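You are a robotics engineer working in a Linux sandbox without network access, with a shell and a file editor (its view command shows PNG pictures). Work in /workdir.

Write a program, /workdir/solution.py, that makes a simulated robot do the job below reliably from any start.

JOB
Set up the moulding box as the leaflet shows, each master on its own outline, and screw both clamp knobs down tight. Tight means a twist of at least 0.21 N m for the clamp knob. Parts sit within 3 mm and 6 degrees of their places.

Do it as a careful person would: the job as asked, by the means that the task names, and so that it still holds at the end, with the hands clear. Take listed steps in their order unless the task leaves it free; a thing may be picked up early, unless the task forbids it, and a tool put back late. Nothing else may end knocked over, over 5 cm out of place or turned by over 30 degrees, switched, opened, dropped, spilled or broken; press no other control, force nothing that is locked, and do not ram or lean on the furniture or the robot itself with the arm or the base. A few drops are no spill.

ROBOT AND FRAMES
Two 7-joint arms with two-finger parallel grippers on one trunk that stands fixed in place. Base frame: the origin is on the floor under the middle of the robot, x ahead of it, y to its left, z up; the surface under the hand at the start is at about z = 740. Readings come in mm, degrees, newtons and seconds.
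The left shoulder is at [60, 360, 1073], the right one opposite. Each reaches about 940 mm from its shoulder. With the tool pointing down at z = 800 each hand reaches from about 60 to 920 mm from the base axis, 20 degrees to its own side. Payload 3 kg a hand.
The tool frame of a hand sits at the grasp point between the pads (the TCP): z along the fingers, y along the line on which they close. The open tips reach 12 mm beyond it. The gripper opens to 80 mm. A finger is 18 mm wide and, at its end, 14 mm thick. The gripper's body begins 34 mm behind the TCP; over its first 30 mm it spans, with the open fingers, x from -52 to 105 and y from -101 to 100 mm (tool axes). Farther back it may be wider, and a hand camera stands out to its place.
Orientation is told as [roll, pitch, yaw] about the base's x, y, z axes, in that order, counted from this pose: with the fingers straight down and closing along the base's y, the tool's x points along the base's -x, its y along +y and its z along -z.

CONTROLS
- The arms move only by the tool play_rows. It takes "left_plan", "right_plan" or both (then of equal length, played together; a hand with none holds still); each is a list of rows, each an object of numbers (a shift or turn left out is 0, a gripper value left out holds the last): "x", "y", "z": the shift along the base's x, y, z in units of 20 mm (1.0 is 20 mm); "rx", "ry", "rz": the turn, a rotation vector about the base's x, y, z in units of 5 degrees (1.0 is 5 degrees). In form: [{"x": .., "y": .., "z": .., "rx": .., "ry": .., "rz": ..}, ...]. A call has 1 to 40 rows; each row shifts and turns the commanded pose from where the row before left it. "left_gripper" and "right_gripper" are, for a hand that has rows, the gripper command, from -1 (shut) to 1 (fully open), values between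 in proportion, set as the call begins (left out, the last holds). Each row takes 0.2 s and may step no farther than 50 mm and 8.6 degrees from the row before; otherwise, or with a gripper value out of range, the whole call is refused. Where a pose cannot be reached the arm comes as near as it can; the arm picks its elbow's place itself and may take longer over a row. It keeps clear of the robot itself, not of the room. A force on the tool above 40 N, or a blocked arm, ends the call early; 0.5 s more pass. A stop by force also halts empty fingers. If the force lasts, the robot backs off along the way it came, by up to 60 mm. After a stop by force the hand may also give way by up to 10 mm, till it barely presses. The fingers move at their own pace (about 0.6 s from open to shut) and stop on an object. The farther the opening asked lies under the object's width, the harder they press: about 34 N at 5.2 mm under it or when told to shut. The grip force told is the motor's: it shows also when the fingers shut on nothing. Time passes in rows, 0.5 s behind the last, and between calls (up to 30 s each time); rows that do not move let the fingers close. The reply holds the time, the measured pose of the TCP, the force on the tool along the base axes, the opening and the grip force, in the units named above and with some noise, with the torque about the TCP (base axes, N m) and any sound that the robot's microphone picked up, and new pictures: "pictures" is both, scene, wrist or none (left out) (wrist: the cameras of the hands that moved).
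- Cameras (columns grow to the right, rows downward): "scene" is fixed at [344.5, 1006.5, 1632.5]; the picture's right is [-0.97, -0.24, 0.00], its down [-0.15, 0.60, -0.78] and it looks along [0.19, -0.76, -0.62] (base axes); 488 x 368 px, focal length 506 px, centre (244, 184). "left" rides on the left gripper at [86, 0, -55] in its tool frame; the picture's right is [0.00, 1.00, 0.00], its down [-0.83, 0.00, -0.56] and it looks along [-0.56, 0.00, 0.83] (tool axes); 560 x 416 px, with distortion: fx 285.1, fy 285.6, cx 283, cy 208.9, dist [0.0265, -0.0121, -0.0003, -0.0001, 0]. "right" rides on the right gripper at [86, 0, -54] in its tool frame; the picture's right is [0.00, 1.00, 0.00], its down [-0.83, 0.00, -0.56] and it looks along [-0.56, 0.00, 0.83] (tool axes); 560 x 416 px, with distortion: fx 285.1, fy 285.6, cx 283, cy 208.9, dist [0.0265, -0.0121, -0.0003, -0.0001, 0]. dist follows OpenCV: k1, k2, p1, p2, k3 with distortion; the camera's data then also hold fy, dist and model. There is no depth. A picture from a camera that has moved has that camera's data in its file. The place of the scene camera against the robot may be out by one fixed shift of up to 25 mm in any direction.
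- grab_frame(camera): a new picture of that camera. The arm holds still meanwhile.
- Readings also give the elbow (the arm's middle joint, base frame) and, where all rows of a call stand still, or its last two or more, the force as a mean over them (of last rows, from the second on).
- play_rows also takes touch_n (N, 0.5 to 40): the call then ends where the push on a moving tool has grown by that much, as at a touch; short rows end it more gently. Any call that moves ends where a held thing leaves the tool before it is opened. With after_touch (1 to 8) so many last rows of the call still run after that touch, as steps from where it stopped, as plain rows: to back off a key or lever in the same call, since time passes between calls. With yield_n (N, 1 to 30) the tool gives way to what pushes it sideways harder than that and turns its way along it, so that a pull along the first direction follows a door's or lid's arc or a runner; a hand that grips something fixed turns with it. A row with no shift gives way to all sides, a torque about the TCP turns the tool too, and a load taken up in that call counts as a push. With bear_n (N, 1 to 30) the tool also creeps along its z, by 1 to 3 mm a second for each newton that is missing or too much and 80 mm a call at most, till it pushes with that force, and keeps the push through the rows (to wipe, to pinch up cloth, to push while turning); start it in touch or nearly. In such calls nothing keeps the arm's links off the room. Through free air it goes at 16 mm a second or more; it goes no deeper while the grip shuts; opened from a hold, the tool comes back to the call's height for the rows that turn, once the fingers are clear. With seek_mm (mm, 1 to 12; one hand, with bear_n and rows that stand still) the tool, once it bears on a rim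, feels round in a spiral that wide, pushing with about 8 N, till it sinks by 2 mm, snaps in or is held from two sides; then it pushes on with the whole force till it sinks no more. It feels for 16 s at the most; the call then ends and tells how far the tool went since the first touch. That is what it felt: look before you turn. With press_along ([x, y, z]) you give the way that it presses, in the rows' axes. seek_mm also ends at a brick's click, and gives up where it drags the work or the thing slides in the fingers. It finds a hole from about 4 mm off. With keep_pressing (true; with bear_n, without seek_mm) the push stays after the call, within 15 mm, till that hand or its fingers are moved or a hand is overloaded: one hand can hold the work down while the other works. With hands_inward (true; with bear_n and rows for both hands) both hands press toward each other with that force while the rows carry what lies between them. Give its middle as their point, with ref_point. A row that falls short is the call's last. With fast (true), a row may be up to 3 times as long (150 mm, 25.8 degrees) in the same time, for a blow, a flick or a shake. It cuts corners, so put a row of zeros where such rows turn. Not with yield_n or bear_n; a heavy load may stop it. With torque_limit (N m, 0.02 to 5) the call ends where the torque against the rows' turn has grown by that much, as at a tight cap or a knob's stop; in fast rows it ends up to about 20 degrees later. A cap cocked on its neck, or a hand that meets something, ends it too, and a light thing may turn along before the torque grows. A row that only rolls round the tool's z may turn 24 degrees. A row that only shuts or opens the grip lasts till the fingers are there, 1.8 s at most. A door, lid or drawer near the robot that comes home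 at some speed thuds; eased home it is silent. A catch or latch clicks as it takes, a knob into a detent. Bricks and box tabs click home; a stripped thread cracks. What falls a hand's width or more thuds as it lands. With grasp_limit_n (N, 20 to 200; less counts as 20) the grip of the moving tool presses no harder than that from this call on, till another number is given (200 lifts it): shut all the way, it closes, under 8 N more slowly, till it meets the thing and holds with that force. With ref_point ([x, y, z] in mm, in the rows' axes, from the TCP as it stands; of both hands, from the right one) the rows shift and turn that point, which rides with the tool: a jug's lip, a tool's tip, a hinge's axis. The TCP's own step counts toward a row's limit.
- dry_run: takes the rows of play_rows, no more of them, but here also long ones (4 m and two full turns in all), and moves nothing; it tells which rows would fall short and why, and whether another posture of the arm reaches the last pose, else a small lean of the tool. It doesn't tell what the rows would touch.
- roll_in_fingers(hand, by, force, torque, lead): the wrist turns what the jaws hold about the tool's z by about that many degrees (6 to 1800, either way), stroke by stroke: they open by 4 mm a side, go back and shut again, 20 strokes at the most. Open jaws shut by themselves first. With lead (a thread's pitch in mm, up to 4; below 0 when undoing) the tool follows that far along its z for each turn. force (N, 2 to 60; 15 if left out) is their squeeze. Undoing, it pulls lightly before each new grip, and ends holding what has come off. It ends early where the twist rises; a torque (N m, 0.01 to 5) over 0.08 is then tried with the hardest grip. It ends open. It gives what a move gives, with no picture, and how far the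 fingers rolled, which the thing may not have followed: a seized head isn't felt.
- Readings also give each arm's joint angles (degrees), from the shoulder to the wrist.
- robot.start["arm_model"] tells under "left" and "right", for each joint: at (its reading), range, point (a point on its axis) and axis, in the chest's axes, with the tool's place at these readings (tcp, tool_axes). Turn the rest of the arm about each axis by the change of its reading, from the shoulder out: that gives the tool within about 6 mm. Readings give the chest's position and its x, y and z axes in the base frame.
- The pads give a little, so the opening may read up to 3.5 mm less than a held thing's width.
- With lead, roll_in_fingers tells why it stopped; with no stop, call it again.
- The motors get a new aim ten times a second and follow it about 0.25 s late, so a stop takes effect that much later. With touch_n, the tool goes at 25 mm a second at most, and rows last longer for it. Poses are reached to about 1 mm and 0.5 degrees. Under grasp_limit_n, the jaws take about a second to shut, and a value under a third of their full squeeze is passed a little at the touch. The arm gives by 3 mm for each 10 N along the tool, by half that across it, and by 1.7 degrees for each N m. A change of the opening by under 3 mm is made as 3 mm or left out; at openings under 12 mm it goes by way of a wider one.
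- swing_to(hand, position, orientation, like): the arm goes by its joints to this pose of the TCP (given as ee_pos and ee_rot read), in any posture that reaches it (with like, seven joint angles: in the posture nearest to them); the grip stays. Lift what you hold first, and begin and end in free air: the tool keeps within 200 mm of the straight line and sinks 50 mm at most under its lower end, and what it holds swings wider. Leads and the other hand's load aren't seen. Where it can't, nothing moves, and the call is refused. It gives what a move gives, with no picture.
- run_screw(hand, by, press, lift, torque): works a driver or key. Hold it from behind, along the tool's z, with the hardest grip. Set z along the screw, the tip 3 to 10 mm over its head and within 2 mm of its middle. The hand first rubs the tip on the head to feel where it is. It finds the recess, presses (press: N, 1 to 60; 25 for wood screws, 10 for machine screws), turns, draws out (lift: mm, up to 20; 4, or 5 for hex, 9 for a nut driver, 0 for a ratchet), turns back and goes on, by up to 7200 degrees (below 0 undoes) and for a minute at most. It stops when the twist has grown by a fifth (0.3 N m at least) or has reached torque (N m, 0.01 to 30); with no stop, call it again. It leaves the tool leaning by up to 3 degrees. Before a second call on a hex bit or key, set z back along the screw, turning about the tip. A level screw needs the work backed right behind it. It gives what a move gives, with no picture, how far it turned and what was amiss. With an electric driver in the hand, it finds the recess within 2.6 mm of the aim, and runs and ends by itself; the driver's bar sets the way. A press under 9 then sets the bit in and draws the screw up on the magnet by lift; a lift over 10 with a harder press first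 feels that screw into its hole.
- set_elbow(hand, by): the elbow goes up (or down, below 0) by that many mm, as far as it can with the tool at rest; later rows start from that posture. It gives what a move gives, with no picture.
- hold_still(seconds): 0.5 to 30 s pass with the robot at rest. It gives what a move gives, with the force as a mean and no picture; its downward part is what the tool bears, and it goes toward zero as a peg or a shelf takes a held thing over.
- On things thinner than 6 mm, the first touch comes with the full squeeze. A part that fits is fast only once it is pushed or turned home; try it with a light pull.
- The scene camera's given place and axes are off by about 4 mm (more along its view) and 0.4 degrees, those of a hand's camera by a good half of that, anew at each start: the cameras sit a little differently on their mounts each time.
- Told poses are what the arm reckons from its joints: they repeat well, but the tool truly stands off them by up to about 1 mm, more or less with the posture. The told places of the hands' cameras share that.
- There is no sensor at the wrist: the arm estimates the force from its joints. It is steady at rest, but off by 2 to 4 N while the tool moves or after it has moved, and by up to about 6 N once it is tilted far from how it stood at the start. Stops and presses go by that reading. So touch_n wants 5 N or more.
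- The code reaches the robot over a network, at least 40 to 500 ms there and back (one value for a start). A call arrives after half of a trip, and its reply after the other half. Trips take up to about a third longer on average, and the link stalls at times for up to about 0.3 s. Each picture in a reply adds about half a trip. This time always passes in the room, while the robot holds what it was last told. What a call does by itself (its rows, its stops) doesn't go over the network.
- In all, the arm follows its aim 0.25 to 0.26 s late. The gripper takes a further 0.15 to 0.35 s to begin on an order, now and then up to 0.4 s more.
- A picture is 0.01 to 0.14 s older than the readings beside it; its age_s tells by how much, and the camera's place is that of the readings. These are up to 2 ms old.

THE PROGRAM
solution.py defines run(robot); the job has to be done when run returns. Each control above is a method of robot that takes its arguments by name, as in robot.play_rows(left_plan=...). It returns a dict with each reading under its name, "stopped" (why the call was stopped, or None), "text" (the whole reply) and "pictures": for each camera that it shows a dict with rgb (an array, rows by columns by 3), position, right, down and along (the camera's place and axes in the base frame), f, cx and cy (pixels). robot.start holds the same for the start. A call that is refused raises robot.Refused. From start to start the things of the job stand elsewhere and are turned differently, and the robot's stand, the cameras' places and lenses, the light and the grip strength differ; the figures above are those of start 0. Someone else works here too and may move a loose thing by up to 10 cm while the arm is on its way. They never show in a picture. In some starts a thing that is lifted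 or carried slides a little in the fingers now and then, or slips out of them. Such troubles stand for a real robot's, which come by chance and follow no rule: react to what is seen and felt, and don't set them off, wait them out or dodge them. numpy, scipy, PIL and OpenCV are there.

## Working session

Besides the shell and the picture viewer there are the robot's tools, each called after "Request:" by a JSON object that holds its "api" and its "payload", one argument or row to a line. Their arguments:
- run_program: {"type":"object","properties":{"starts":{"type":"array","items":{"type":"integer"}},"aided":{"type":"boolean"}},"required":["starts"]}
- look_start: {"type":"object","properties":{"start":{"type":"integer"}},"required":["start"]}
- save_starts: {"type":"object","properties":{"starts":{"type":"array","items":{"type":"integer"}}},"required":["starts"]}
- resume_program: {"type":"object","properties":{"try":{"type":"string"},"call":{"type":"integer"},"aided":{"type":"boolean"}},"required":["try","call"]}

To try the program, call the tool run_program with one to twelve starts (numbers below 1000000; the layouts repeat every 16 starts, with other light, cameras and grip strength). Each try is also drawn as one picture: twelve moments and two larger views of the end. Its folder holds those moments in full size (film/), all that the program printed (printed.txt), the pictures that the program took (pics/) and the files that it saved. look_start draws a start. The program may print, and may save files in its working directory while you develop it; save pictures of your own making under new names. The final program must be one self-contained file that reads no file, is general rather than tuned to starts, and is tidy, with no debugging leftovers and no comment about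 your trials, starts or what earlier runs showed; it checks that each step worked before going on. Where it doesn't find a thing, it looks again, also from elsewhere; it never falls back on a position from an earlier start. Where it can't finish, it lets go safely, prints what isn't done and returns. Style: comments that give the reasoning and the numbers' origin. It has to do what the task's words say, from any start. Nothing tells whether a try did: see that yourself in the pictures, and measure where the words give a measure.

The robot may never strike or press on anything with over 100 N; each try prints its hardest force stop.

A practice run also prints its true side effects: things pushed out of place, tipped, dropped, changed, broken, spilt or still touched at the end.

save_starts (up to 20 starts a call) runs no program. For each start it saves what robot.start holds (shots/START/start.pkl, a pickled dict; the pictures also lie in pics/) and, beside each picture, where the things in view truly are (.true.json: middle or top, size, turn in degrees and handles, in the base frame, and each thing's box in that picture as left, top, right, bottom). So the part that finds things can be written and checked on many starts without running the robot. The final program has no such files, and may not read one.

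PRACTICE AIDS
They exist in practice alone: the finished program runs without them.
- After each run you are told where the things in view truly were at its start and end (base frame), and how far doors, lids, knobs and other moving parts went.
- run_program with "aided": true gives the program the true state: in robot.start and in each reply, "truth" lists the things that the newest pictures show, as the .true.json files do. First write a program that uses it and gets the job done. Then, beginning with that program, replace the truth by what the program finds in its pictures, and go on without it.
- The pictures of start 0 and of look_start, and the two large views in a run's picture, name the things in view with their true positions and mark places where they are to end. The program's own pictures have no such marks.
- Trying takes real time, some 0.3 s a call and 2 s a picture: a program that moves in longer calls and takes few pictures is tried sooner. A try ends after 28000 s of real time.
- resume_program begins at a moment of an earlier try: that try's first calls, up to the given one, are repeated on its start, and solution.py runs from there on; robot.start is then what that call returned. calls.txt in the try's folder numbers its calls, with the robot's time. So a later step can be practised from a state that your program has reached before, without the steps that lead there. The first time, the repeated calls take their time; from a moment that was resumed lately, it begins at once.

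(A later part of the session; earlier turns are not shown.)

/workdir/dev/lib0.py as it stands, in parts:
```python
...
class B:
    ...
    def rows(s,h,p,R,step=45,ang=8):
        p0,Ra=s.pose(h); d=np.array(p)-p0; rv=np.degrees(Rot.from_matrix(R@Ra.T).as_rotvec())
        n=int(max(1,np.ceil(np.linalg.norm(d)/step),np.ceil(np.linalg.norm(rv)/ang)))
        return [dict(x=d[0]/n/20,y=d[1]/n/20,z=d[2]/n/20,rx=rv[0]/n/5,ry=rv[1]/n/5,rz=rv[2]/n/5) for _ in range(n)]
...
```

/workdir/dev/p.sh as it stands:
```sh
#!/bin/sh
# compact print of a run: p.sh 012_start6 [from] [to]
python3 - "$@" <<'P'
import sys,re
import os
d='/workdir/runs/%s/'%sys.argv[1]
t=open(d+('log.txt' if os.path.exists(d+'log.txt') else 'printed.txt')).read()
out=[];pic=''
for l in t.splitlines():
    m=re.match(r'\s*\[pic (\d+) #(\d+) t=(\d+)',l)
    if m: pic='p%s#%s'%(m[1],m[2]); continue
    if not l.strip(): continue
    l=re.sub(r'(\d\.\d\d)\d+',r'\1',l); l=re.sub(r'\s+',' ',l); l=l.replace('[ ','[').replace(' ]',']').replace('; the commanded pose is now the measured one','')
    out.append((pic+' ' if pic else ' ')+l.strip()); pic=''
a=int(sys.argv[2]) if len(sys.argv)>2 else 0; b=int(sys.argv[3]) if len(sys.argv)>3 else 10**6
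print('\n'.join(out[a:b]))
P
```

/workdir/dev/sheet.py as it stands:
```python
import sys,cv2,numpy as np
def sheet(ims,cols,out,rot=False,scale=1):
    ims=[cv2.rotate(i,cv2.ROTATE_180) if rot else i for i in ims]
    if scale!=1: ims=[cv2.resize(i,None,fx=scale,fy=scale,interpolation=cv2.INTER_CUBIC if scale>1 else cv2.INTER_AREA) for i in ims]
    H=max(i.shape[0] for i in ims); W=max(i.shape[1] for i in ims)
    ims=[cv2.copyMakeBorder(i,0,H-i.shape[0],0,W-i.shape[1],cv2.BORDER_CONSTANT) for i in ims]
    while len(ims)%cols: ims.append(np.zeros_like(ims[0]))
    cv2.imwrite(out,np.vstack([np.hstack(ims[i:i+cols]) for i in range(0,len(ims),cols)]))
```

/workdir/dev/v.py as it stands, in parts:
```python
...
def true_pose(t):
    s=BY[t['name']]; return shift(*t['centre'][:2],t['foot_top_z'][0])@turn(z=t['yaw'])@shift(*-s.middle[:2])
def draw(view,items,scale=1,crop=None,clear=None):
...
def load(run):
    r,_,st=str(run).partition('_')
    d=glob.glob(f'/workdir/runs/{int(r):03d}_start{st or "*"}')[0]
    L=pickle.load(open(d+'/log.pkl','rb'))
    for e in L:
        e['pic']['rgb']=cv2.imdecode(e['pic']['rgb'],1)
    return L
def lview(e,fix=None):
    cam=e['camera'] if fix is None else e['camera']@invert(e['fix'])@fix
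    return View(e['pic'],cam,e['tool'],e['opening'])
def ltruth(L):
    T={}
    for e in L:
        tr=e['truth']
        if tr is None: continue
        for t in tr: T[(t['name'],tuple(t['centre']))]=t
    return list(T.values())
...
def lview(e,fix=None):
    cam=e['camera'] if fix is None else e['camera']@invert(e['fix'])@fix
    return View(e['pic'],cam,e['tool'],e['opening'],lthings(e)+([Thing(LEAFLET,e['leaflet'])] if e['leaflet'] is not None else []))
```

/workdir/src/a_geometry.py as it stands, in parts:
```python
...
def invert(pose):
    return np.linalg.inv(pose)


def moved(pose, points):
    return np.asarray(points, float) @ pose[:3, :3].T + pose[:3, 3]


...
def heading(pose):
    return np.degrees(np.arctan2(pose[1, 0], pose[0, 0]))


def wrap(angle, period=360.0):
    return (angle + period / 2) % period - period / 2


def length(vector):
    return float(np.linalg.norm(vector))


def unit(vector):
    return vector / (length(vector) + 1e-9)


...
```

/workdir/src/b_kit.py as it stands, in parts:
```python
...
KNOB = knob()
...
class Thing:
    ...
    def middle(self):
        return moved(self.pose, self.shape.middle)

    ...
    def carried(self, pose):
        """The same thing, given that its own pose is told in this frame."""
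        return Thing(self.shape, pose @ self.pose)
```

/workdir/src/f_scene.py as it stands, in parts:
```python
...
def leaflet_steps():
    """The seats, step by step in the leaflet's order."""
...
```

View /tmp/a.png

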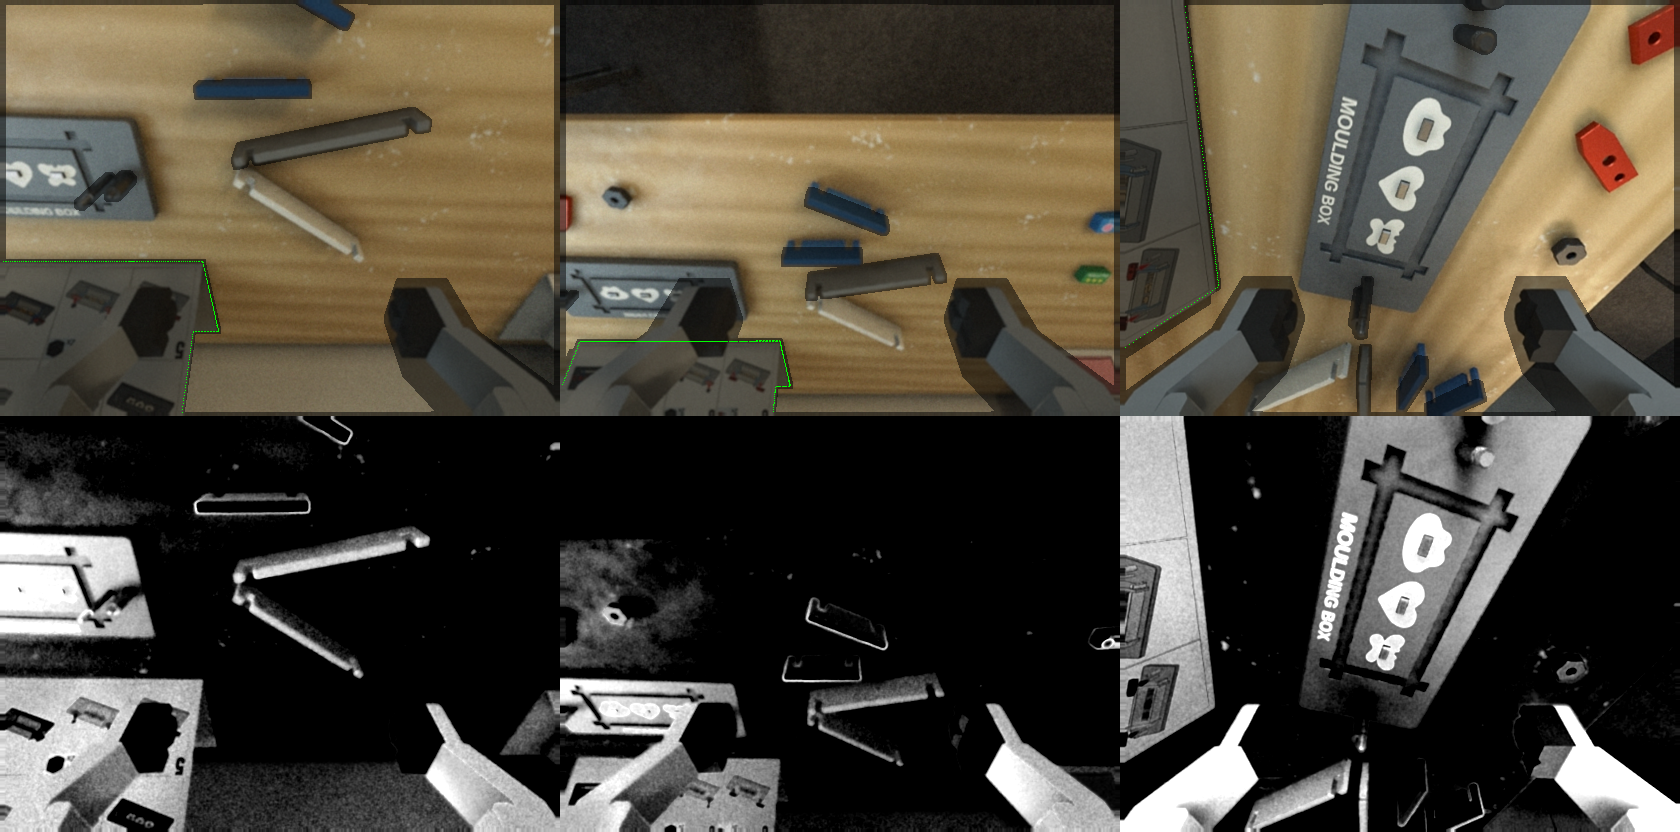

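Request:
{"api": "run_program", "payload": {
  "starts": [248,249,250,251,252,253,254,255,256,257,258,259],
  "aided": true
}}

```text
start 248: the program ran to its end; ended at 859 s after 274 calls; force stops 0; side effects: none; picture: runs/017_start248/film.png
truly, at the start (base frame, mm): moulding board middle [714.0, -28.0, 782.0], turned -94.0 degrees; frog master middle [561.0, -55.0, 749.0], turned 63.0 degrees; heart master middle [712.0, -360.0, 749.0], turned -80.0 degrees; butterfly master middle [742.0, -263.0, 749.0], turned -144.0 degrees; long wall middle [673.0, 303.0, 762.0], turned -101.0 degrees; end wall middle [499.0, 281.0, 762.0], turned -87.0 degrees; clamp strap middle [580.0, 107.0, 745.0], turned -87.0 degrees; long wall middle [792.0, 254.0, 762.0], turned -107.0 degrees; end wall middle [602.0, 313.0, 762.0], turned -94.0 degrees; clamp strap middle [556.0, 175.0, 745.0], turned -1.0 degrees; clamp knob middle [571.0, -264.0, 748.0], turned -12.0 degrees; clamp knob middle [629.0, -259.0, 748.0], turned -133.0 degrees
truly, at the end (base frame, mm): moulding board middle [713.0, -29.0, 782.0], turned -94.0 degrees; frog master middle [718.0, 25.0, 768.0], turned -92.0 degrees; heart master middle [710.0, -29.0, 768.0], turned -94.0 degrees; butterfly master middle [708.0, -83.0, 768.0], turned -94.0 degrees; long wall middle [675.0, -26.0, 776.0], turned -94.0 degrees; end wall middle [708.0, -117.0, 776.0], turned 176.0 degrees; clamp strap middle [706.0, -145.0, 803.0], turned -94.0 degrees; long wall middle [753.0, -31.0, 776.0], turned -94.0 degrees; end wall middle [719.0, 59.0, 776.0], turned -4.0 degrees; clamp strap middle [721.0, 86.0, 803.0], turned 87.0 degrees; clamp knob middle [706.0, -147.0, 816.0], turned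 67.0 degrees; clamp knob middle [721.0, 89.0, 816.0], turned -169.0 degrees; chubby brush middle [508.0, -740.0, 746.0], turned -87.0 degrees; chubby brush middle [556.0, -740.0, 746.0], turned -92.0 degrees; case lid middle [698.0, -710.0, 770.0], turned -90.0 degrees
truly, parts that move: pink kit box right side turns from 90 (shut) to 0 (open) degrees: 0 at the start, 0 to 0 on the way, 0 at the end
undone 0 troubles 0

start 249: the program ran to its end; ended at 928 s after 300 calls; force stops 0; side effects: none; picture: runs/017_start249/film.png
truly, at the start (base frame, mm): moulding board middle [671.0, 199.0, 782.0], turned 86.0 degrees; frog master middle [547.0, -42.0, 749.0], turned -155.0 degrees; heart master middle [796.0, 150.0, 749.0], turned -99.0 degrees; butterfly master middle [842.0, -38.0, 749.0], turned 92.0 degrees; long wall middle [677.0, 493.0, 762.0], turned -82.0 degrees; end wall middle [546.0, 501.0, 762.0], turned -115.0 degrees; clamp strap middle [513.0, 599.0, 745.0], turned -144.0 degrees; long wall middle [796.0, 415.0, 762.0], turned -89.0 degrees; end wall middle [610.0, 522.0, 762.0], turned -103.0 degrees; clamp strap middle [525.0, 372.0, 745.0], turned -165.0 degrees; clamp knob middle [533.0, -217.0, 748.0], turned 100.0 degrees; clamp knob middle [656.0, -95.0, 748.0], turned -81.0 degrees
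truly, at the end (base frame, mm): moulding board middle [660.0, 197.0, 782.0], turned 86.0 degrees; frog master middle [656.0, 144.0, 768.0], turned 86.0 degrees; heart master middle [663.0, 197.0, 768.0], turned 87.0 degrees; butterfly master middle [665.0, 252.0, 768.0], turned 86.0 degrees; long wall middle [699.0, 195.0, 776.0], turned -94.0 degrees; end wall middle [665.0, 285.0, 776.0], turned 176.0 degrees; clamp strap middle [667.0, 313.0, 803.0], turned 84.0 degrees; long wall middle [621.0, 200.0, 776.0], turned -94.0 degrees; end wall middle [654.0, 109.0, 776.0], turned 176.0 degrees; clamp strap middle [652.0, 81.0, 803.0], turned -89.0 degrees; clamp knob middle [653.0, 79.0, 816.0], turned 130.0 degrees; clamp knob middle [667.0, 315.0, 816.0], turned -55.0 degrees; chubby brush middle [508.0, -540.0, 746.0], turned -87.0 degrees; chubby brush middle [556.0, -540.0, 746.0], turned -92.0 degrees; case lid middle [698.0, -510.0, 770.0], turned -90.0 degrees; paint pack middle [588.0, 880.0, 748.0], turned -85.0 degrees
undone 0 troubles 0

start 250: the program ran to its end; ended at 898 s after 313 calls; force stops 0; side effects: none; picture: runs/017_start250/film.png
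truly, at the start (base frame, mm): moulding board middle [792.0, -112.0, 782.0], turned 93.0 degrees; frog master middle [658.0, -323.0, 749.0], turned 10.0 degrees; heart master middle [534.0, -429.0, 749.0], turned -20.0 degrees; butterfly master middle [923.0, -336.0, 749.0], turned 144.0 degrees; long wall middle [709.0, 291.0, 762.0], turned -89.0 degrees; end wall middle [542.0, 181.0, 762.0], turned -93.0 degrees; clamp strap middle [562.0, -166.0, 745.0], turned 20.0 degrees; long wall middle [756.0, 235.0, 762.0], turned -94.0 degrees; end wall middle [633.0, 245.0, 762.0], turned -110.0 degrees; clamp strap middle [628.0, 1.0, 745.0], turned -177.0 degrees; clamp knob middle [633.0, -409.0, 748.0], turned -107.0 degrees; clamp knob middle [676.0, -241.0, 748.0], turned -175.0 degrees
truly, at the end (base frame, mm): moulding board middle [788.0, -111.0, 782.0], turned 93.0 degrees; frog master middle [790.0, -165.0, 768.0], turned 94.0 degrees; heart master middle [791.0, -112.0, 768.0], turned 92.0 degrees; butterfly master middle [786.0, -57.0, 768.0], turned 93.0 degrees; long wall middle [750.0, -113.0, 776.0], turned -86.0 degrees; end wall middle [794.0, -199.0, 776.0], turned -176.0 degrees; clamp strap middle [795.0, -226.0, 803.0], turned -86.0 degrees; long wall middle [827.0, -108.0, 776.0], turned -86.0 degrees; end wall middle [783.0, -23.0, 776.0], turned 4.0 degrees; clamp strap middle [781.0, 5.0, 803.0], turned 93.0 degrees; clamp knob middle [795.0, -229.0, 816.0], turned -43.0 degrees; clamp knob middle [781.0, 7.0, 816.0], turned -166.0 degrees; chubby brush middle [558.0, -740.0, 746.0], turned -87.0 degrees; chubby brush middle [606.0, -740.0, 746.0], turned -92.0 degrees
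truly, parts that move: pink kit box right front ear turns from 90 (shut) to 0 (open) degrees: -0 at the start, -0 to -0 on the way, -0 at the end
undone 0 troubles 0

start 251: the program ran to its end; ended at 960 s after 289 calls; force stops 0; side effects: none; picture: runs/017_start251/film.png
truly, at the start (base frame, mm): moulding board middle [764.0, 177.0, 782.0], turned -90.0 degrees; frog master middle [754.0, -150.0, 749.0], turned 81.0 degrees; heart master middle [638.0, 222.0, 749.0], turned 82.0 degrees; butterfly master middle [687.0, -205.0, 749.0], turned -47.0 degrees; long wall middle [750.0, 487.0, 762.0], turned -101.0 degrees; end wall middle [616.0, 462.0, 762.0], turned -88.0 degrees; clamp strap middle [643.0, 357.0, 745.0], turned 92.0 degrees; long wall middle [844.0, 519.0, 762.0], turned -71.0 degrees; end wall middle [557.0, 462.0, 762.0], turned -78.0 degrees; clamp strap middle [745.0, -41.0, 745.0], turned 103.0 degrees; clamp knob middle [617.0, -155.0, 748.0], turned -176.0 degrees; clamp knob middle [812.0, -85.0, 748.0], turned 123.0 degrees
truly, at the end (base frame, mm): moulding board middle [761.0, 177.0, 782.0], turned -90.0 degrees; frog master middle [763.0, 232.0, 768.0], turned -89.0 degrees; heart master middle [759.0, 178.0, 768.0], turned -89.0 degrees; butterfly master middle [760.0, 124.0, 768.0], turned -91.0 degrees; long wall middle [723.0, 177.0, 776.0], turned -90.0 degrees; end wall middle [762.0, 90.0, 776.0], turned 1.0 degrees; clamp strap middle [762.0, 62.0, 803.0], turned -90.0 degrees; long wall middle [801.0, 178.0, 776.0], turned -89.0 degrees; end wall middle [760.0, 265.0, 776.0], turned 0.0 degrees; clamp strap middle [761.0, 293.0, 803.0], turned 91.0 degrees; clamp knob middle [761.0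, 295.0, 816.0], turned -161.0 degrees; clamp knob middle [762.0, 60.0, 816.0], turned 69.0 degrees; chubby brush middle [558.0, -540.0, 746.0], turned -87.0 degrees; chubby brush middle [606.0, -540.0, 746.0], turned -92.0 degrees
undone 0 troubles 0

start 252: the program ran to its end; ended at 984 s after 335 calls; force stops 0; side effects: none; picture: runs/017_start252/film.png
truly, at the start (base frame, mm): moulding board middle [664.0, 85.0, 782.0], turned -102.0 degrees; frog master middle [522.0, -239.0, 749.0], turned 57.0 degrees; heart master middle [504.0, 19.0, 749.0], turned 29.0 degrees; butterfly master middle [479.0, 175.0, 749.0], turned -157.0 degrees; long wall middle [626.0, 372.0, 762.0], turned -112.0 degrees; end wall middle [447.0, 389.0, 762.0], turned -97.0 degrees; clamp strap middle [475.0, 258.0, 745.0], turned 160.0 degrees; long wall middle [773.0, 386.0, 762.0], turned -116.0 degrees; end wall middle [525.0, 403.0, 762.0], turned -120.0 degrees; clamp strap middle [448.0, -134.0, 745.0], turned -103.0 degrees; clamp knob middle [818.0, -147.0, 748.0], turned 154.0 degrees; clamp knob middle [658.0, -204.0, 748.0], turned 104.0 degrees
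truly, at the end (base frame, mm): moulding board middle [662.0, 85.0, 782.0], turned -101.0 degrees; frog master middle [674.0, 138.0, 768.0], turned -101.0 degrees; heart master middle [660.0, 86.0, 768.0], turned -101.0 degrees; butterfly master middle [650.0, 32.0, 768.0], turned -103.0 degrees; long wall middle [624.0, 92.0, 776.0], turned -101.0 degrees; end wall middle [645.0, -2.0, 776.0], turned -11.0 degrees; clamp strap middle [684.0, 198.0, 803.0], turned 79.0 degrees; long wall middle [700.0, 77.0, 776.0], turned -101.0 degrees; end wall middle [679.0, 171.0, 776.0], turned 169.0 degrees; clamp strap middle [640.0, -28.0, 803.0], turned -101.0 degrees; clamp knob middle [685.0, 201.0, 816.0], turned 121.0 degrees; clamp knob middle [639.0, -31.0, 816.0], turned 121.0 degrees; chubby brush middle [458.0, -590.0, 746.0], turned -87.0 degrees; chubby brush middle [506.0, -590.0, 746.0], turned -92.0 degrees; case lid middle [648.0, -560.0, 770.0], turned -90.0 degrees
undone 0 troubles 1

start 253: the program ran to its end; ended at 925 s after 261 calls; force stops 0; side effects: none; picture: runs/017_start253/film.png
truly, at the start (base frame, mm): moulding board middle [593.0, 49.0, 782.0], turned -91.0 degrees; frog master middle [724.0, -161.0, 749.0], turned 85.0 degrees; heart master middle [416.0, 1.0, 749.0], turned 131.0 degrees; butterfly master middle [482.0, 23.0, 749.0], turned -74.0 degrees; long wall middle [720.0, 278.0, 762.0], turned -81.0 degrees; end wall middle [447.0, 340.0, 762.0], turned -91.0 degrees; clamp strap middle [452.0, 203.0, 745.0], turned -91.0 degrees; long wall middle [579.0, 364.0, 762.0], turned -78.0 degrees; end wall middle [500.0, 313.0, 762.0], turned -93.0 degrees; clamp strap middle [614.0, -203.0,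 745.0], turned 65.0 degrees; clamp knob middle [441.0, -128.0, 748.0], turned 157.0 degrees; clamp knob middle [546.0, -307.0, 748.0], turned -100.0 degrees; leaflet middle [891.0, -27.0, 873.0], turned -97.0 degrees
truly, at the end (base frame, mm): moulding board middle [590.0, 50.0, 782.0], turned -92.0 degrees; frog master middle [592.0, 104.0, 768.0], turned -92.0 degrees; heart master middle [587.0, 51.0, 768.0], turned -93.0 degrees; butterfly master middle [587.0, -5.0, 768.0], turned -91.0 degrees; long wall middle [629.0, 49.0, 776.0], turned -92.0 degrees; end wall middle [588.0, -37.0, 776.0], turned -2.0 degrees; clamp strap middle [586.0, -66.0, 803.0], turned -92.0 degrees; long wall middle [551.0, 52.0, 776.0], turned -92.0 degrees; end wall middle [592.0, 138.0, 776.0], turned -1.0 degrees; clamp strap middle [593.0, 166.0, 803.0], turned 87.0 degrees; clamp knob middle [593.0, 168.0, 816.0], turned 130.0 degrees; clamp knob middle [586.0, -68.0, 816.0], turned -51.0 degrees; chubby brush middle [408.0, -690.0, 746.0], turned -87.0 degrees; chubby brush middle [456.0, -690.0, 746.0], turned -92.0 degrees; paint pack middle [488.0, 730.0, 748.0], turned -85.0 degrees; case lid middle [598.0, -660.0, 770.0], turned -90.0 degrees
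truly, parts that move: pink kit box right front ear turns from 90 (shut) to 0 (open) degrees: -0 at the start, -0 to -0 on the way, -0 at the end; pink kit box right side turns from 90 (shut) to 0 (open) degrees: 0 at the start, 0 to 0 on the way, 0 at the end
undone 0 troubles 0

start 254: the program ran to its end; ended at 857 s after 276 calls; force stops 0; side effects: none; picture: runs/017_start254/film.png
truly, at the start (base frame, mm): moulding board middle [606.0, 114.0, 782.0], turned -89.0 degrees; frog master middle [413.0, -130.0, 749.0], turned 37.0 degrees; heart master middle [676.0, -264.0, 749.0], turned 15.0 degrees; butterfly master middle [793.0, -178.0, 749.0], turned -103.0 degrees; long wall middle [622.0, 409.0, 762.0], turned -89.0 degrees; end wall middle [522.0, 407.0, 762.0], turned -83.0 degrees; clamp strap middle [789.0, 75.0, 745.0], turned -100.0 degrees; long wall middle [756.0, 402.0, 762.0], turned -83.0 degrees; end wall middle [575.0, 404.0, 762.0], turned -82.0 degrees; clamp strap middle [459.0, 328.0, 745.0], turned 176.0 degrees; clamp knob middle [572.0, -121.0, 748.0], turned -173.0 degrees; clamp knob middle [525.0, -261.0, 748.0], turned 46.0 degrees
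truly, at the end (base frame, mm): moulding board middle [604.0, 112.0, 782.0], turned -89.0 degrees; frog master middle [604.0, 167.0, 768.0], turned -88.0 degrees; heart master middle [601.0, 112.0, 768.0], turned -89.0 degrees; butterfly master middle [604.0, 58.0, 768.0], turned -89.0 degrees; long wall middle [643.0, 114.0, 776.0], turned -89.0 degrees; end wall middle [606.0, 25.0, 776.0], turned 1.0 degrees; clamp strap middle [606.0, -3.0, 803.0], turned -86.0 degrees; long wall middle [565.0, 112.0, 776.0], turned -89.0 degrees; end wall middle [603.0, 201.0, 776.0], turned 1.0 degrees; clamp strap middle [602.0, 228.0, 803.0], turned 92.0 degrees; clamp knob middle [602.0, 230.0, 816.0], turned 135.0 degrees; clamp knob middle [606.0, -6.0, 816.0], turned 58.0 degrees; chubby brush middle [458.0, -590.0, 746.0], turned -87.0 degrees; chubby brush middle [506.0, -590.0, 746.0], turned -92.0 degrees; case lid middle [648.0, -560.0, 770.0], turned -90.0 degrees; paint pack middle [538.0, 830.0, 748.0], turned -85.0 degrees
undone 0 troubles 0

start 255: the program ran to its end; ended at 912 s after 308 calls; force stops 0; side effects: none; picture: runs/017_start255/film.png
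truly, at the start (base frame, mm): moulding board middle [656.0, 121.0, 782.0], turned -8.0 degrees; frog master middle [638.0, -170.0, 749.0], turned -86.0 degrees; heart master middle [902.0, -231.0, 749.0], turned -79.0 degrees; butterfly master middle [800.0, -36.0, 749.0], turned 44.0 degrees; long wall middle [657.0, 412.0, 762.0], turned -100.0 degrees; end wall middle [547.0, 289.0, 762.0], turned -81.0 degrees; clamp strap middle [479.0, 317.0, 745.0], turned -54.0 degrees; long wall middle [725.0, 419.0, 762.0], turned -99.0 degrees; end wall middle [600.0, 315.0, 762.0], turned -99.0 degrees; clamp strap middle [746.0, -223.0, 745.0], turned -69.0 degrees; clamp knob middle [651.0, -102.0, 748.0], turned 85.0 degrees; clamp knob middle [708.0, -14.0, 748.0], turned -105.0 degrees
truly, at the end (base frame, mm): moulding board middle [652.0, 121.0, 782.0], turned -8.0 degrees; frog master middle [599.0, 129.0, 768.0], turned -8.0 degrees; heart master middle [651.0, 118.0, 768.0], turned -9.0 degrees; butterfly master middle [706.0, 112.0, 768.0], turned -10.0 degrees; long wall middle [647.0, 82.0, 776.0], turned -8.0 degrees; end wall middle [740.0, 109.0, 776.0], turned -98.0 degrees; clamp strap middle [767.0, 105.0, 803.0], turned -8.0 degrees; long wall middle [658.0, 159.0, 776.0], turned -8.0 degrees; end wall middle [565.0, 133.0, 776.0], turned -98.0 degrees; clamp strap middle [538.0, 137.0, 803.0], turned 172.0 degrees; clamp knob middle [769.0, 104.0, 816.0], turned 152.0 degrees; clamp knob middle [535.0, 137.0, 816.0], turned -25.0 degrees; chubby brush middle [508.0, -640.0, 746.0], turned -87.0 degrees; chubby brush middle [556.0, -640.0, 746.0], turned -92.0 degrees; paint pack middle [588.0, 780.0, 748.0], turned -85.0 degrees; case lid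 middle [698.0, -610.0, 770.0], turned -90.0 degrees
undone 0 troubles 0

start 256: the program ran to its end; ended at 948 s after 287 calls; force stops 0; side effects: none; picture: runs/017_start256/film.png
truly, at the start (base frame, mm): moulding board middle [611.0, 3.0, 782.0], turned -99.0 degrees; frog master middle [647.0, -378.0, 749.0], turned -129.0 degrees; heart master middle [888.0, -273.0, 749.0], turned 2.0 degrees; butterfly master middle [518.0, -272.0, 749.0], turned -138.0 degrees; long wall middle [798.0, 220.0, 762.0], turned -95.0 degrees; end wall middle [655.0, 270.0, 762.0], turned -88.0 degrees; clamp strap middle [478.0, 99.0, 745.0], turned -102.0 degrees; long wall middle [724.0, 320.0, 762.0], turned -94.0 degrees; end wall middle [517.0, 281.0, 762.0], turned -110.0 degrees; clamp strap middle [717.0, -219.0, 745.0], turned -159.0 degrees; clamp knob middle [794.0, -170.0, 748.0], turned 156.0 degrees; clamp knob middle [928.0, -202.0, 748.0], turned 2.0 degrees; leaflet middle [966.0, 80.0, 873.0], turned -97.0 degrees
truly, at the end (base frame, mm): moulding board middle [608.0, 1.0, 782.0], turned -98.0 degrees; frog master middle [617.0, 55.0, 768.0], turned -98.0 degrees; heart master middle [606.0, 2.0, 768.0], turned -98.0 degrees; butterfly master middle [600.0, -52.0, 768.0], turned -99.0 degrees; long wall middle [647.0, -4.0, 776.0], turned -98.0 degrees; end wall middle [596.0, -85.0, 776.0], turned -8.0 degrees; clamp strap middle [625.0, 117.0, 803.0], turned 82.0 degrees; long wall middle [570.0, 7.0, 776.0], turned -98.0 degrees; end wall middle [621.0, 89.0, 776.0], turned -8.0 degrees; clamp strap middle [592.0, -113.0, 803.0], turned -98.0 degrees; clamp knob middle [592.0, -115.0, 816.0], turned -174.0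 degrees; clamp knob middle [625.0, 118.0, 816.0], turned 65.0 degrees; chubby brush middle [508.0, -690.0, 746.0], turned -87.0 degrees; chubby brush middle [556.0, -690.0, 746.0], turned -92.0 degrees; paint pack middle [588.0, 730.0, 748.0], turned -85.0 degrees; case lid middle [698.0, -660.0, 770.0], turned -90.0 degrees
truly, parts that move: pink kit box right front ear turns from 90 (shut) to 0 (open) degrees: -0 at the start, -0 to -0 on the way, -0 at the end
undone 0 troubles 0

start 257: the program ran to its end; ended at 873 s after 259 calls; force stops 0; side effects: none; picture: runs/017_start257/film.png
truly, at the start (base frame, mm): moulding board middle [653.0, 40.0, 782.0], turned -93.0 degrees; frog master middle [669.0, -237.0, 749.0], turned -36.0 degrees; heart master middle [512.0, -212.0, 749.0], turned -4.0 degrees; butterfly master middle [830.0, -203.0, 749.0], turned 126.0 degrees; long wall middle [625.0, 382.0, 762.0], turned -76.0 degrees; end wall middle [488.0, 381.0, 762.0], turned -69.0 degrees; clamp strap middle [501.0, 128.0, 745.0], turned 110.0 degrees; long wall middle [723.0, 343.0, 762.0], turned -88.0 degrees; end wall middle [571.0, 361.0, 762.0], turned -91.0 degrees; clamp strap middle [523.0, 261.0, 745.0], turned 101.0 degrees; clamp knob middle [490.0, -40.0, 748.0], turned -152.0 degrees; clamp knob middle [508.0, -290.0, 748.0], turned -102.0 degrees; leaflet middle [895.0, 78.0, 873.0], turned -81.0 degrees
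truly, at the end (base frame, mm): moulding board middle [646.0, 43.0, 782.0], turned -92.0 degrees; frog master middle [650.0, 96.0, 768.0], turned -93.0 degrees; heart master middle [644.0, 43.0, 768.0], turned -93.0 degrees; butterfly master middle [642.0, -12.0, 768.0], turned -93.0 degrees; long wall middle [686.0, 41.0, 776.0], turned -92.0 degrees; end wall middle [643.0, -45.0, 776.0], turned -2.0 degrees; clamp strap middle [651.0, 158.0, 803.0], turned 88.0 degrees; long wall middle [608.0, 44.0, 776.0], turned -92.0 degrees; end wall middle [650.0, 130.0, 776.0], turned -3.0 degrees; clamp strap middle [642.0, -73.0, 803.0], turned -93.0 degrees; clamp knob middle [652.0, 161.0, 816.0], turned 132.0 degrees; clamp knob middle [641.0, -75.0, 816.0], turned -170.0 degrees; chubby brush middle [458.0, -640.0, 746.0], turned -87.0 degrees; chubby brush middle [506.0, -640.0, 746.0], turned -92.0 degrees; paint pack middle [538.0, 780.0, 748.0], turned -85.0 degrees; case lid middle [648.0, -610.0, 770.0], turned -90.0 degrees
undone 0 troubles 0

start 258: the program ran to its end; ended at 949 s after 295 calls; force stops 0; side effects: none; picture: runs/017_start258/film.png
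truly, at the start (base frame, mm): moulding board middle [698.0, 80.0, 782.0], turned -90.0 degrees; frog master middle [597.0, -130.0, 749.0], turned 74.0 degrees; heart master middle [809.0, 87.0, 749.0], turned 179.0 degrees; butterfly master middle [542.0, 47.0, 749.0], turned -38.0 degrees; long wall middle [652.0, 409.0, 762.0], turned -93.0 degrees; end wall middle [479.0, 377.0, 762.0], turned -90.0 degrees; clamp strap middle [505.0, 172.0, 745.0], turned -144.0 degrees; long wall middle [708.0, 423.0, 762.0], turned -92.0 degrees; end wall middle [581.0, 282.0, 762.0], turned -110.0 degrees; clamp strap middle [549.0, -303.0, 745.0], turned -115.0 degrees; clamp knob middle [544.0, -45.0, 748.0], turned 28.0 degrees; clamp knob middle [822.0, -105.0, 748.0], turned 55.0 degrees
truly, at the end (base frame, mm): moulding board middle [696.0, 81.0, 782.0], turned -90.0 degrees; frog master middle [698.0, 135.0, 768.0], turned -90.0 degrees; heart master middle [693.0, 82.0, 768.0], turned -91.0 degrees; butterfly master middle [695.0, 27.0, 768.0], turned -91.0 degrees; long wall middle [657.0, 81.0, 776.0], turned -90.0 degrees; end wall middle [697.0, -7.0, 776.0], turned 0.0 degrees; clamp strap middle [696.0, 197.0, 803.0], turned 92.0 degrees; long wall middle [735.0, 81.0, 776.0], turned -90.0 degrees; end wall middle [696.0, 169.0, 776.0], turned 0.0 degrees; clamp strap middle [696.0, -34.0, 803.0], turned -90.0 degrees; clamp knob middle [696.0, 199.0, 816.0], turned -49.0 degrees; clamp knob middle [697.0, -37.0, 816.0], turned -46.0 degrees; chubby brush middle [508.0, -640.0, 746.0], turned -87.0 degrees; chubby brush middle [556.0, -640.0, 746.0], turned -92.0 degrees; paint pack middle [588.0, 780.0, 748.0], turned -85.0 degrees; case lid middle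 [698.0, -610.0, 770.0], turned -90.0 degrees
undone 0 troubles 0

start 259: the program ran to its end; ended at 856 s after 290 calls; force stops 0; side effects: none; picture: runs/017_start259/film.png
truly, at the start (base frame, mm): moulding board middle [635.0, 177.0, 782.0], turned -117.0 degrees; frog master middle [624.0, -75.0, 749.0], turned 31.0 degrees; heart master middle [552.0, -135.0, 749.0], turned -178.0 degrees; butterfly master middle [424.0, 262.0, 749.0], turned -147.0 degrees; long wall middle [624.0, 534.0, 762.0], turned -85.0 degrees; end wall middle [481.0, 508.0, 762.0], turned -72.0 degrees; clamp strap middle [445.0, 353.0, 745.0], turned 63.0 degrees; long wall middle [689.0, 533.0, 762.0], turned -91.0 degrees; end wall middle [576.0, 516.0, 762.0], turned -80.0 degrees; clamp strap middle [459.0, -131.0, 745.0], turned -88.0 degrees; clamp knob middle [771.0, -140.0, 748.0], turned -151.0 degrees; clamp knob middle [521.0, -69.0, 748.0], turned -81.0 degrees
truly, at the end (base frame, mm): moulding board middle [633.0, 178.0, 782.0], turned -117.0 degrees; frog master middle [659.0, 225.0, 768.0], turned -117.0 degrees; heart master middle [631.0, 180.0, 768.0], turned -119.0 degrees; butterfly master middle [607.0, 131.0, 768.0], turned -119.0 degrees; long wall middle [668.0, 159.0, 776.0], turned -117.0 degrees; end wall middle [592.0, 99.0, 776.0], turned -28.0 degrees; clamp strap middle [687.0, 280.0, 803.0], turned 62.0 degrees; long wall middle [599.0, 195.0, 776.0], turned -117.0 degrees; end wall middle [674.0, 255.0, 776.0], turned -28.0 degrees; clamp strap middle [580.0, 75.0, 803.0], turned -118.0 degrees; clamp knob middle [579.0, 73.0, 816.0], turned -137.0 degrees; clamp knob middle [687.0, 282.0, 816.0], turned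 -136.0 degrees; chubby brush middle [458.0, -540.0, 746.0], turned -87.0 degrees; chubby brush middle [506.0, -540.0, 746.0], turned -92.0 degrees; case lid middle [648.0, -510.0, 770.0], turned -90.0 degrees; paint pack middle [538.0, 880.0, 748.0], turned -85.0 degrees
undone 0 troubles 1
```

```bash
cd /workdir; python3 dev/ev.py 017; cat > dev/fin.py <<'E'
# final errors against the true board from the aided logs: fin.py 016 017
from v import *
import os
np.set_printoptions(suppress=True,linewidth=200,legacy="1.25",precision=1)
seats=list(itertools.chain(*leaflet_steps())); rows={}
for r in sys.argv[1:]:
  for d in sorted(glob.glob(f'/workdir/runs/{r}_*')):
    if not os.path.exists(d+'/log.pkl'): continue
    L=pickle.load(open(d+'/log.pkl','rb'))
    if L[-1]['truth'] is None: continue
    T=ltruth(L[-3:]); b=[t for t in T if t['name']=='moulding board']
    if not b: continue
    B=true_pose(b[-1]); line=[]
    for s in seats:
        want=s.carried(B); c=[t for t in T if t['name']==s.shape.name]
        if not c: continue
        t=min(c,key=lambda t:length(want.middle[:2]-t['centre'][:2]))
        off=moved(invert(want.pose),t['centre'])-s.shape.middle; a=wrap(t['yaw']-heading(want.pose),s.shape.symmetry)
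        if length(off[:2])>20: continue
        rows.setdefault(s.shape.name,[]).append((*off,a,t['tilt']))
        if s.shape is not KNOB and (abs(a)>3.5 or length(off[:2])>2.3): print(os.path.basename(d),s.shape.name,off,round(a,1))
for k,v in rows.items():
    v=np.array(v); print(k,len(v),'mean',v.mean(0),'sd',v.std(0),'max',np.abs(v).max(0))
E
cd dev; OMP_NUM_THREADS=1 python3 fin.py 015 016 017
```

```text
017_start248 MOVED clamp strap 64mm 177deg; MOVED clamp strap 1mm 180deg
017_start249 set down
017_start250 set down x2
017_start251 set down x2
017_start252 MOVED frog master 57mm 2deg; the long wall slipped out of the fingers; set down
017_start253 
017_start254 set down
017_start255 set down
017_start256 set down
017_start257 
017_start258 guess long wall
017_start259 the frog master slipped out of the fingers; MOVED heart master 55mm 3deg
017_start249 clamp strap [0.3 0.1 0. ] 5.0
frog master 36 mean [0.1 0.3 0.2 0.  0. ] sd [0.6 0.6 0.  0.8 0. ] max [1.1 1.3 0.2 2.  0. ]
heart master 36 mean [-0.  -0.  -0.2 -0.5  0. ] sd [0.5 0.5 0.  0.6 0. ] max [0.9 1.3 0.2 2.  0. ]
butterfly master 35 mean [-0.2  0.1 -0.2 -0.5  0. ] sd [0.6 0.5 0.  0.7 0. ] max [1.4 1.4 0.2 2.  0. ]
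long wall 69 mean [ 0. -0.  0.  0.  0.] sd [0.6 0.5 0.  0.3 0. ] max [1.3 1.  0.  1.  0. ]
end wall 68 mean [-0.1  0.5  0.  -0.1  0. ] sd [0.7 0.6 0.  0.4 0. ] max [1.7 1.8 0.  1.  0. ]
clamp strap 68 mean [-0.3 -0.2  0.   0.1  2.6] sd [ 0.5  0.7  0.   0.9 21.7] max [  1.2   2.    0.    5.  180. ]
clamp knob 67 mean [ -0.   -0.2  -8.  -16.1   0. ] sd [0.4 0.8 0.  9.4 0. ] max [ 1.   1.9  8.  30.   0. ]
```

```bash
cd /workdir; dev/p.sh 017_start249 | grep -n -A12 "take clamp strap" | cut -c1-170; dev/p.sh 017_start249 | tail -14
```

```text
107:p46#196 take clamp strap left cost 2.6 lean 0 [1. 1.3 -0.] [0. -0. -0.1] [0.95 0.95 374.15]
108- width 25.1 for 26.0 29.4 [0.3 0.2 0.8]
109-p47#202 firm [0.3 0.6 -0.3] [0.1 0.1 -0.1] [0.9 0.9 294.64] 25.1
110- slid [0.4 0.6 -0.4] [0.1 0.2 -0.1] [0.91 0.91 299.64] 25.1
111- board [0.6 -1.46 -0.94] [-0. 0. 0.19] [0.84 0.77 1327.64]
112-p48#205 firm [0.4 0.7 -0.4] [-0. -0. -0.3] [0.94 0.94 333.81] 25.1
113- slid [0.5 0.7 -0.5] [-0.1 0. -0.3] [0.94 0.94 339.25] 25.1
114- board [0.02 -0.15 0.25] [-0. 0. -0.09] [0.87 0.78 1293.56]
115- stopped [0.37 -0.6 0.46] high -0.4
116-p49#211 board [-0.06 0.04 -0.13] [0. -0. 0.09] [0.83 0.75 2036.04]
117- placed clamp strap [0.78 0.16 0.81] [0.1 -0.9 0.2] [0.93 0.93 378.4]
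118:p50#215 take clamp strap left cost 3.3 lean 0 [1. -0.3 -0.] [0. -0. 0.6] [0.94 0.94 405.47]
119- width 25.1 for 26.0 28.8 [0.6 -0.4 0.9]
120-p51#222 firm [-1. 0.8 0.1] [0.1 0.6 -1.] [0.81 0.79 273.83] 25.1
121- slid [-1. 0.7 0.2] [0.1 0.6 -1.] [0.81 0.79 277.38] 25.1
122- board [-0.31 0.99 1.88] [-0. -0. -0.24] [0.9 0.82 2125.95]
123-p52#224 firm [-1.1 0.7 0.3] [0.1 0.4 -1.] [0.79 0.77 275.42] 25.1
124- slid [-4.9 0.1 3.8] [-0. -2.6 -1.3] [0.78 0.78 266.57] 25.1
125- board [0.36 -0.2 -0.49] [0. 0. -0.04] [0.9 0.84 2181.97]
126- stopped [0.29 -0.73 -0.87] high 0.2
127-p53#230 board [-0.26 0.43 -0.1] [-0. 0. 0.07] [0.92 0.85 1993.95]
128- placed clamp strap [0.38 -0.91 -1.18] [-0.1 0.6 -0.2] [0.93 0.93 395.82]
129-p54#234 take clamp knob right cost 2.3 lean 0 [0.8 0.3 0.] [0. -0. -0.6] [0.93 0.93 279.69]
130- width 31.4 for 32.0 29.1 [-0.2 -1. 1.1]
 rolled 900.0 [-2.53 -0.36 -9.75] None
 rolled 209.0 [-2.83 -0.16 -9.25] the twist at the wrist rose to the torque asked for
p66#297 placed clamp knob [0.37 -0.67 -1.29] [0.7 0. -14.9] [0.89 0.84 667.44]
 placed clamp knob [-0.33 -0.11 -0.54] [0.2 0.5 38.5] [0.89 0.82 692.88]
 placed clamp strap [-1.02 -0.64 -1.02] [-0.2 -0.2 4.1] [0.91 0.91 568.26]
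 placed clamp strap [-0.37 0.68 -1.06] [0.4 -0.3 -2.6] [0.94 0.93 539.02]
 placed end wall [-0.1 0.17 -1.34] [-0.1 -0. 0.1] [0.92 0.91 494.56]
 placed end wall [0.16 0.02 -0.87] [0.6 -0.2 0.1] [0.86 0.81 581.9]
 placed long wall [1.02 0.05 -1.12] [-0.7 0.1 -0.1] [0.97 0.96 994.]
 placed long wall [0.35 0.63 -0.86] [-0. 0.2 -0.1] [0.96 0.96 817.71]
 placed butterfly master [0.47 0.32 -0.56] [0.1 -0.2 0.1] [0.86 0.85 573.71]
 placed heart master [0.74 0.28 -0.59] [0. -0.2 0.9] [0.9 0.85 589.]
 placed frog master [0.63 0.39 -1.08] [-0.5 -0.2 0.4] [0.88 0.88 536.2]
 real 1609 cpu 93
```

```bash
cd /workdir/dev; export OMP_NUM_THREADS=1; python3 - <<'E'
from v import *
L=load('17_249')
for i,e in enumerate(L):
    if i>=49 and e['truth']:
        print(i,e['by'],[(t['name'][-5:],t['centre'][:2],t['yaw']) for t in e['truth'] if t['name'] in('clamp strap','moulding board')])
import os
for d in sorted(glob.glob('/workdir/runs/01[0-7]_*')):
    if not os.path.exists(d+'/log.pkl'): continue
    L=pickle.load(open(d+'/log.pkl','rb'))
    ids=[i for i,e in enumerate(L) if e['truth'] and any(t['name']=='clamp strap' and t.get('tilt',0)>150 for t in e['truth'])]
    if ids: print(d,ids[:12])
E
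cd ..; grep -h "rolled.*twist" runs/01[67]_*/log.txt | python3 -c "
import sys,re,numpy as np
np.set_printoptions(suppress=True,precision=2)
a=np.array([[float(x) for x in re.findall(r'\[([^\]]*)\]',l)[0].split()] for l in sys.stdin]); print(len(a),a.mean(0),a.std(0),a.min(0),a.max(0))"; grep -A1 roll_in runs/017_start249/replies.txt | cut -c1-420
```

```text
49 put_in [('board', [663.0, 198.0], 87.0), ('strap', [670.0, 313.0], 87.0), ('strap', [525.0, 372.0], -165.0)]
50 take [('board', [663.0, 198.0], 87.0), ('strap', [670.0, 313.0], 87.0), ('strap', [525.0, 372.0], -165.0)]
51 lower_into [('board', [663.0, 198.0], 87.0), ('strap', [670.0, 313.0], 87.0), ('strap', [657.0, 81.0], -92.0)]
52 lower_into [('board', [663.0, 198.0], 87.0), ('strap', [670.0, 313.0], 87.0), ('strap', [655.0, 84.0], -93.0)]
53 put_in [('board', [663.0, 198.0], 87.0), ('strap', [670.0, 313.0], 87.0), ('strap', [657.0, 82.0], -94.0)]
54 take [('board', [663.0, 198.0], 87.0), ('strap', [670.0, 313.0], 87.0), ('strap', [657.0, 82.0], -94.0)]
55 lower_into [('board', [663.0, 198.0], 87.0), ('strap', [670.0, 313.0], 87.0), ('strap', [657.0, 82.0], -94.0)]
56 lower_into [('board', [663.0, 198.0], 87.0), ('strap', [670.0, 313.0], 87.0), ('strap', [657.0, 82.0], -94.0)]
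57 put_in [('board', [663.0, 198.0], 87.0), ('strap', [670.0, 313.0], 87.0), ('strap', [656.0, 82.0], -94.0)]
58 tighten [('board', [663.0, 198.0], 87.0), ('strap', [670.0, 313.0], 87.0), ('strap', [656.0, 82.0], -94.0)]
59 take [('board', [661.0, 197.0], 86.0), ('strap', [670.0, 312.0], 86.0), ('strap', [652.0, 81.0], -90.0)]
60 lower_into [('board', [661.0, 197.0], 86.0), ('strap', [670.0, 312.0], 86.0), ('strap', [652.0, 81.0], -90.0)]
61 lower_into [('board', [661.0, 197.0], 86.0), ('strap', [670.0, 312.0], 86.0), ('strap', [652.0, 81.0], -90.0)]
62 put_in [('board', [661.0, 197.0], 86.0), ('strap', [670.0, 312.0], 86.0), ('strap', [652.0, 81.0], -90.0)]
63 tighten [('board', [661.0, 197.0], 86.0), ('strap', [670.0, 312.0], 86.0), ('strap', [652.0, 81.0], -90.0)]
64 views_round [('board', [660.0, 197.0], 86.0), ('strap', [667.0, 313.0], 84.0), ('strap', [652.0, 81.0], -89.0)]
65 views_round [('board', [660.0, 197.0], 86.0), ('strap', [667.0, 313.0], 84.0), ('strap', [652.0, 81.0], -89.0)]
66 views_round [('board', [660.0, 197.0], 86.0), ('strap', [667.0, 313.0], 84.0), ('strap', [652.0, 81.0], -89.0)]
/workdir/runs/014_start213 [64, 65, 66, 67, 68, 69, 70, 71, 72, 73, 74, 75]
/workdir/runs/015_start232 [40, 41, 42, 43, 44, 45, 46, 47, 48, 49, 50, 51]
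48 [-1.24 -0.06 -6.82] [1.26 0.98 1.86] [ -4.3   -1.93 -10.72] [ 1.53  1.7  -0.66]
#259 roll_in_fingers {'hand': 'left', 'force': 20, 'torque': 0.3, 'by': 1800, 'lead': 1.25}
    t: 597.0 | left_ee_pos: [656.0, 80.5, 824.2] | left_ee_rot: [-0.6, 0.5, 115.9] | left_ft_force: [0.4, -0.8, -0.3] | left_mean force: [-0.08, -0.81, -0.78] | left_ft_torque: [0.05, -0.01, 0.07] | left_width: 48.5 | left_grasp_force: 0.0 | left_joint angles: [-11.5, 47.9, 41.5, 100.1, -41.8, 47.7, -194.4] | fingers rolled: 1050.0 | strokes: 7
#260 roll_in_fingers {'hand': 'left', 'force': 20, 'torque': 0.3, 'by': 1800, 'lead': 1.25}
    t: 662.0 | left_ee_pos: [654.5, 80.3, 819.9] | left_ee_rot: [-0.2, 0.8, 116.0] | left_ft_force: [-1.6, 0.8, 0.1] | left_mean force: [-1.69, 0.65, 0.16] | left_ft_torque: [-0.06, -0.29, -0.03] | left_width: 48.8 | left_grasp_force: 0.1 | left_joint angles: [-13.1, 49.3, 43.3, 100.2, -43.8, 48.0, -193.3] | fingers rolled: 900.0 | strokes: 6
#261 roll_in_fingers {'hand': 'left', 'force': 20, 'torque': 0.3, 'by': 930.0, 'lead': 1.25}
    t: 700.0 | left_ee_pos: [654.1, 80.5, 820.8] | left_ee_rot: [0.4, -0.4, -99.4] | left_ft_force: [-0.8, -0.9, 0.6] | left_mean force: [-0.76, -0.93, 0.58] | left_ft_torque: [-0.01, -0.19, -0.09] | left_width: 48.8 | left_grasp_force: 0.0 | left_joint angles: [7.4, 40.0, 19.2, 102.1, -18.5, 40.5, -62.9] | fingers rolled: 250.0 | strokes: 4 | stopped: the twist at the wrist rose to the torque asked for
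--
#286 roll_in_fingers {'hand': 'left', 'force': 20, 'torque': 0.3, 'by': 1800, 'lead': 1.25}
    t: 807.3 | left_ee_pos: [669.2, 316.3, 823.1] | left_ee_rot: [-1.2, -0.3, 135.5] | left_ft_force: [-1.4, -0.1, 1.5] | left_mean force: [-1.49, -0.17, 1.42] | left_ft_torque: [-0.02, -0.27, -0.13] | left_width: 48.5 | left_grasp_force: 0.0 | left_joint angles: [-31.6, 39.0, 36.9, 112.1, -37.3, 40.6, -196.0] | fingers rolled: 1030.0 | strokes: 7
#287 roll_in_fingers {'hand': 'left', 'force': 20, 'torque': 0.3, 'by': 1800, 'lead': 1.25}
    t: 870.8 | left_ee_pos: [668.4, 315.8, 820.3] | left_ee_rot: [-0.7, 0.3, 134.5] | left_ft_force: [-1.4, -0.5, 1.9] | left_mean force: [-1.92, -0.92, 1.91] | left_ft_torque: [0.0, -0.26, -0.08] | left_width: 48.5 | left_grasp_force: 0.1 | left_joint angles: [-34.7, 40.9, 40.1, 111.9, -40.2, 41.2, -195.6] | fingers rolled: 900.0 | strokes: 6
#288 roll_in_fingers {'hand': 'left', 'force': 20, 'torque': 0.3, 'by': 950.0, 'lead': 1.25}
    t: 906.5 | left_ee_pos: [668.1, 316.0, 820.8] | left_ee_rot: [0.4, -0.5, -40.3] | left_ft_force: [-1.8, 0.7, -0.1] | left_mean force: [-1.92, 0.65, -0.1] | left_ft_torque: [-0.06, -0.2, -0.01] | left_width: 48.8 | left_grasp_force: 0.1 | left_joint angles: [-3.4, 31.9, 7.5, 114.3, -7.1, 33.6, -31.4] | fingers rolled: 209.0 | strokes: 4 | stopped: the twist at the wrist rose to the torque asked for
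```

```bash
cd /workdir/dev; export OMP_NUM_THREADS=1; python3 - <<'E'
from v import *
ims=[]
for run in ('15_232','14_213'):
  L=load(run)
  for want in (180,0):
    c=[]
    for i,e in enumerate(L):
        for t in e['truth'] or []:
            if t['name']=='clamp strap' and abs(t.get('tilt',0)-want)<10 and t['centre'][2]<750:
                v=np.array(t['centre'])-e['camera'][:3,3]
                if unit(v)@e['camera'][:3,2]>.9: c.append((length(v),i,t['centre']))
    for d,i,p in sorted(c)[:4]:
        im=draw(lview(L[i]),[],3,(np.array(p),70)); cv2.putText(im,f'{run}:{i} tilt {want}',(5,20),0,.7,(255,0,255),2); ims.append(im)
sheet(ims,4,'/tmp/a.png')
E
```

```text
(no output)
```

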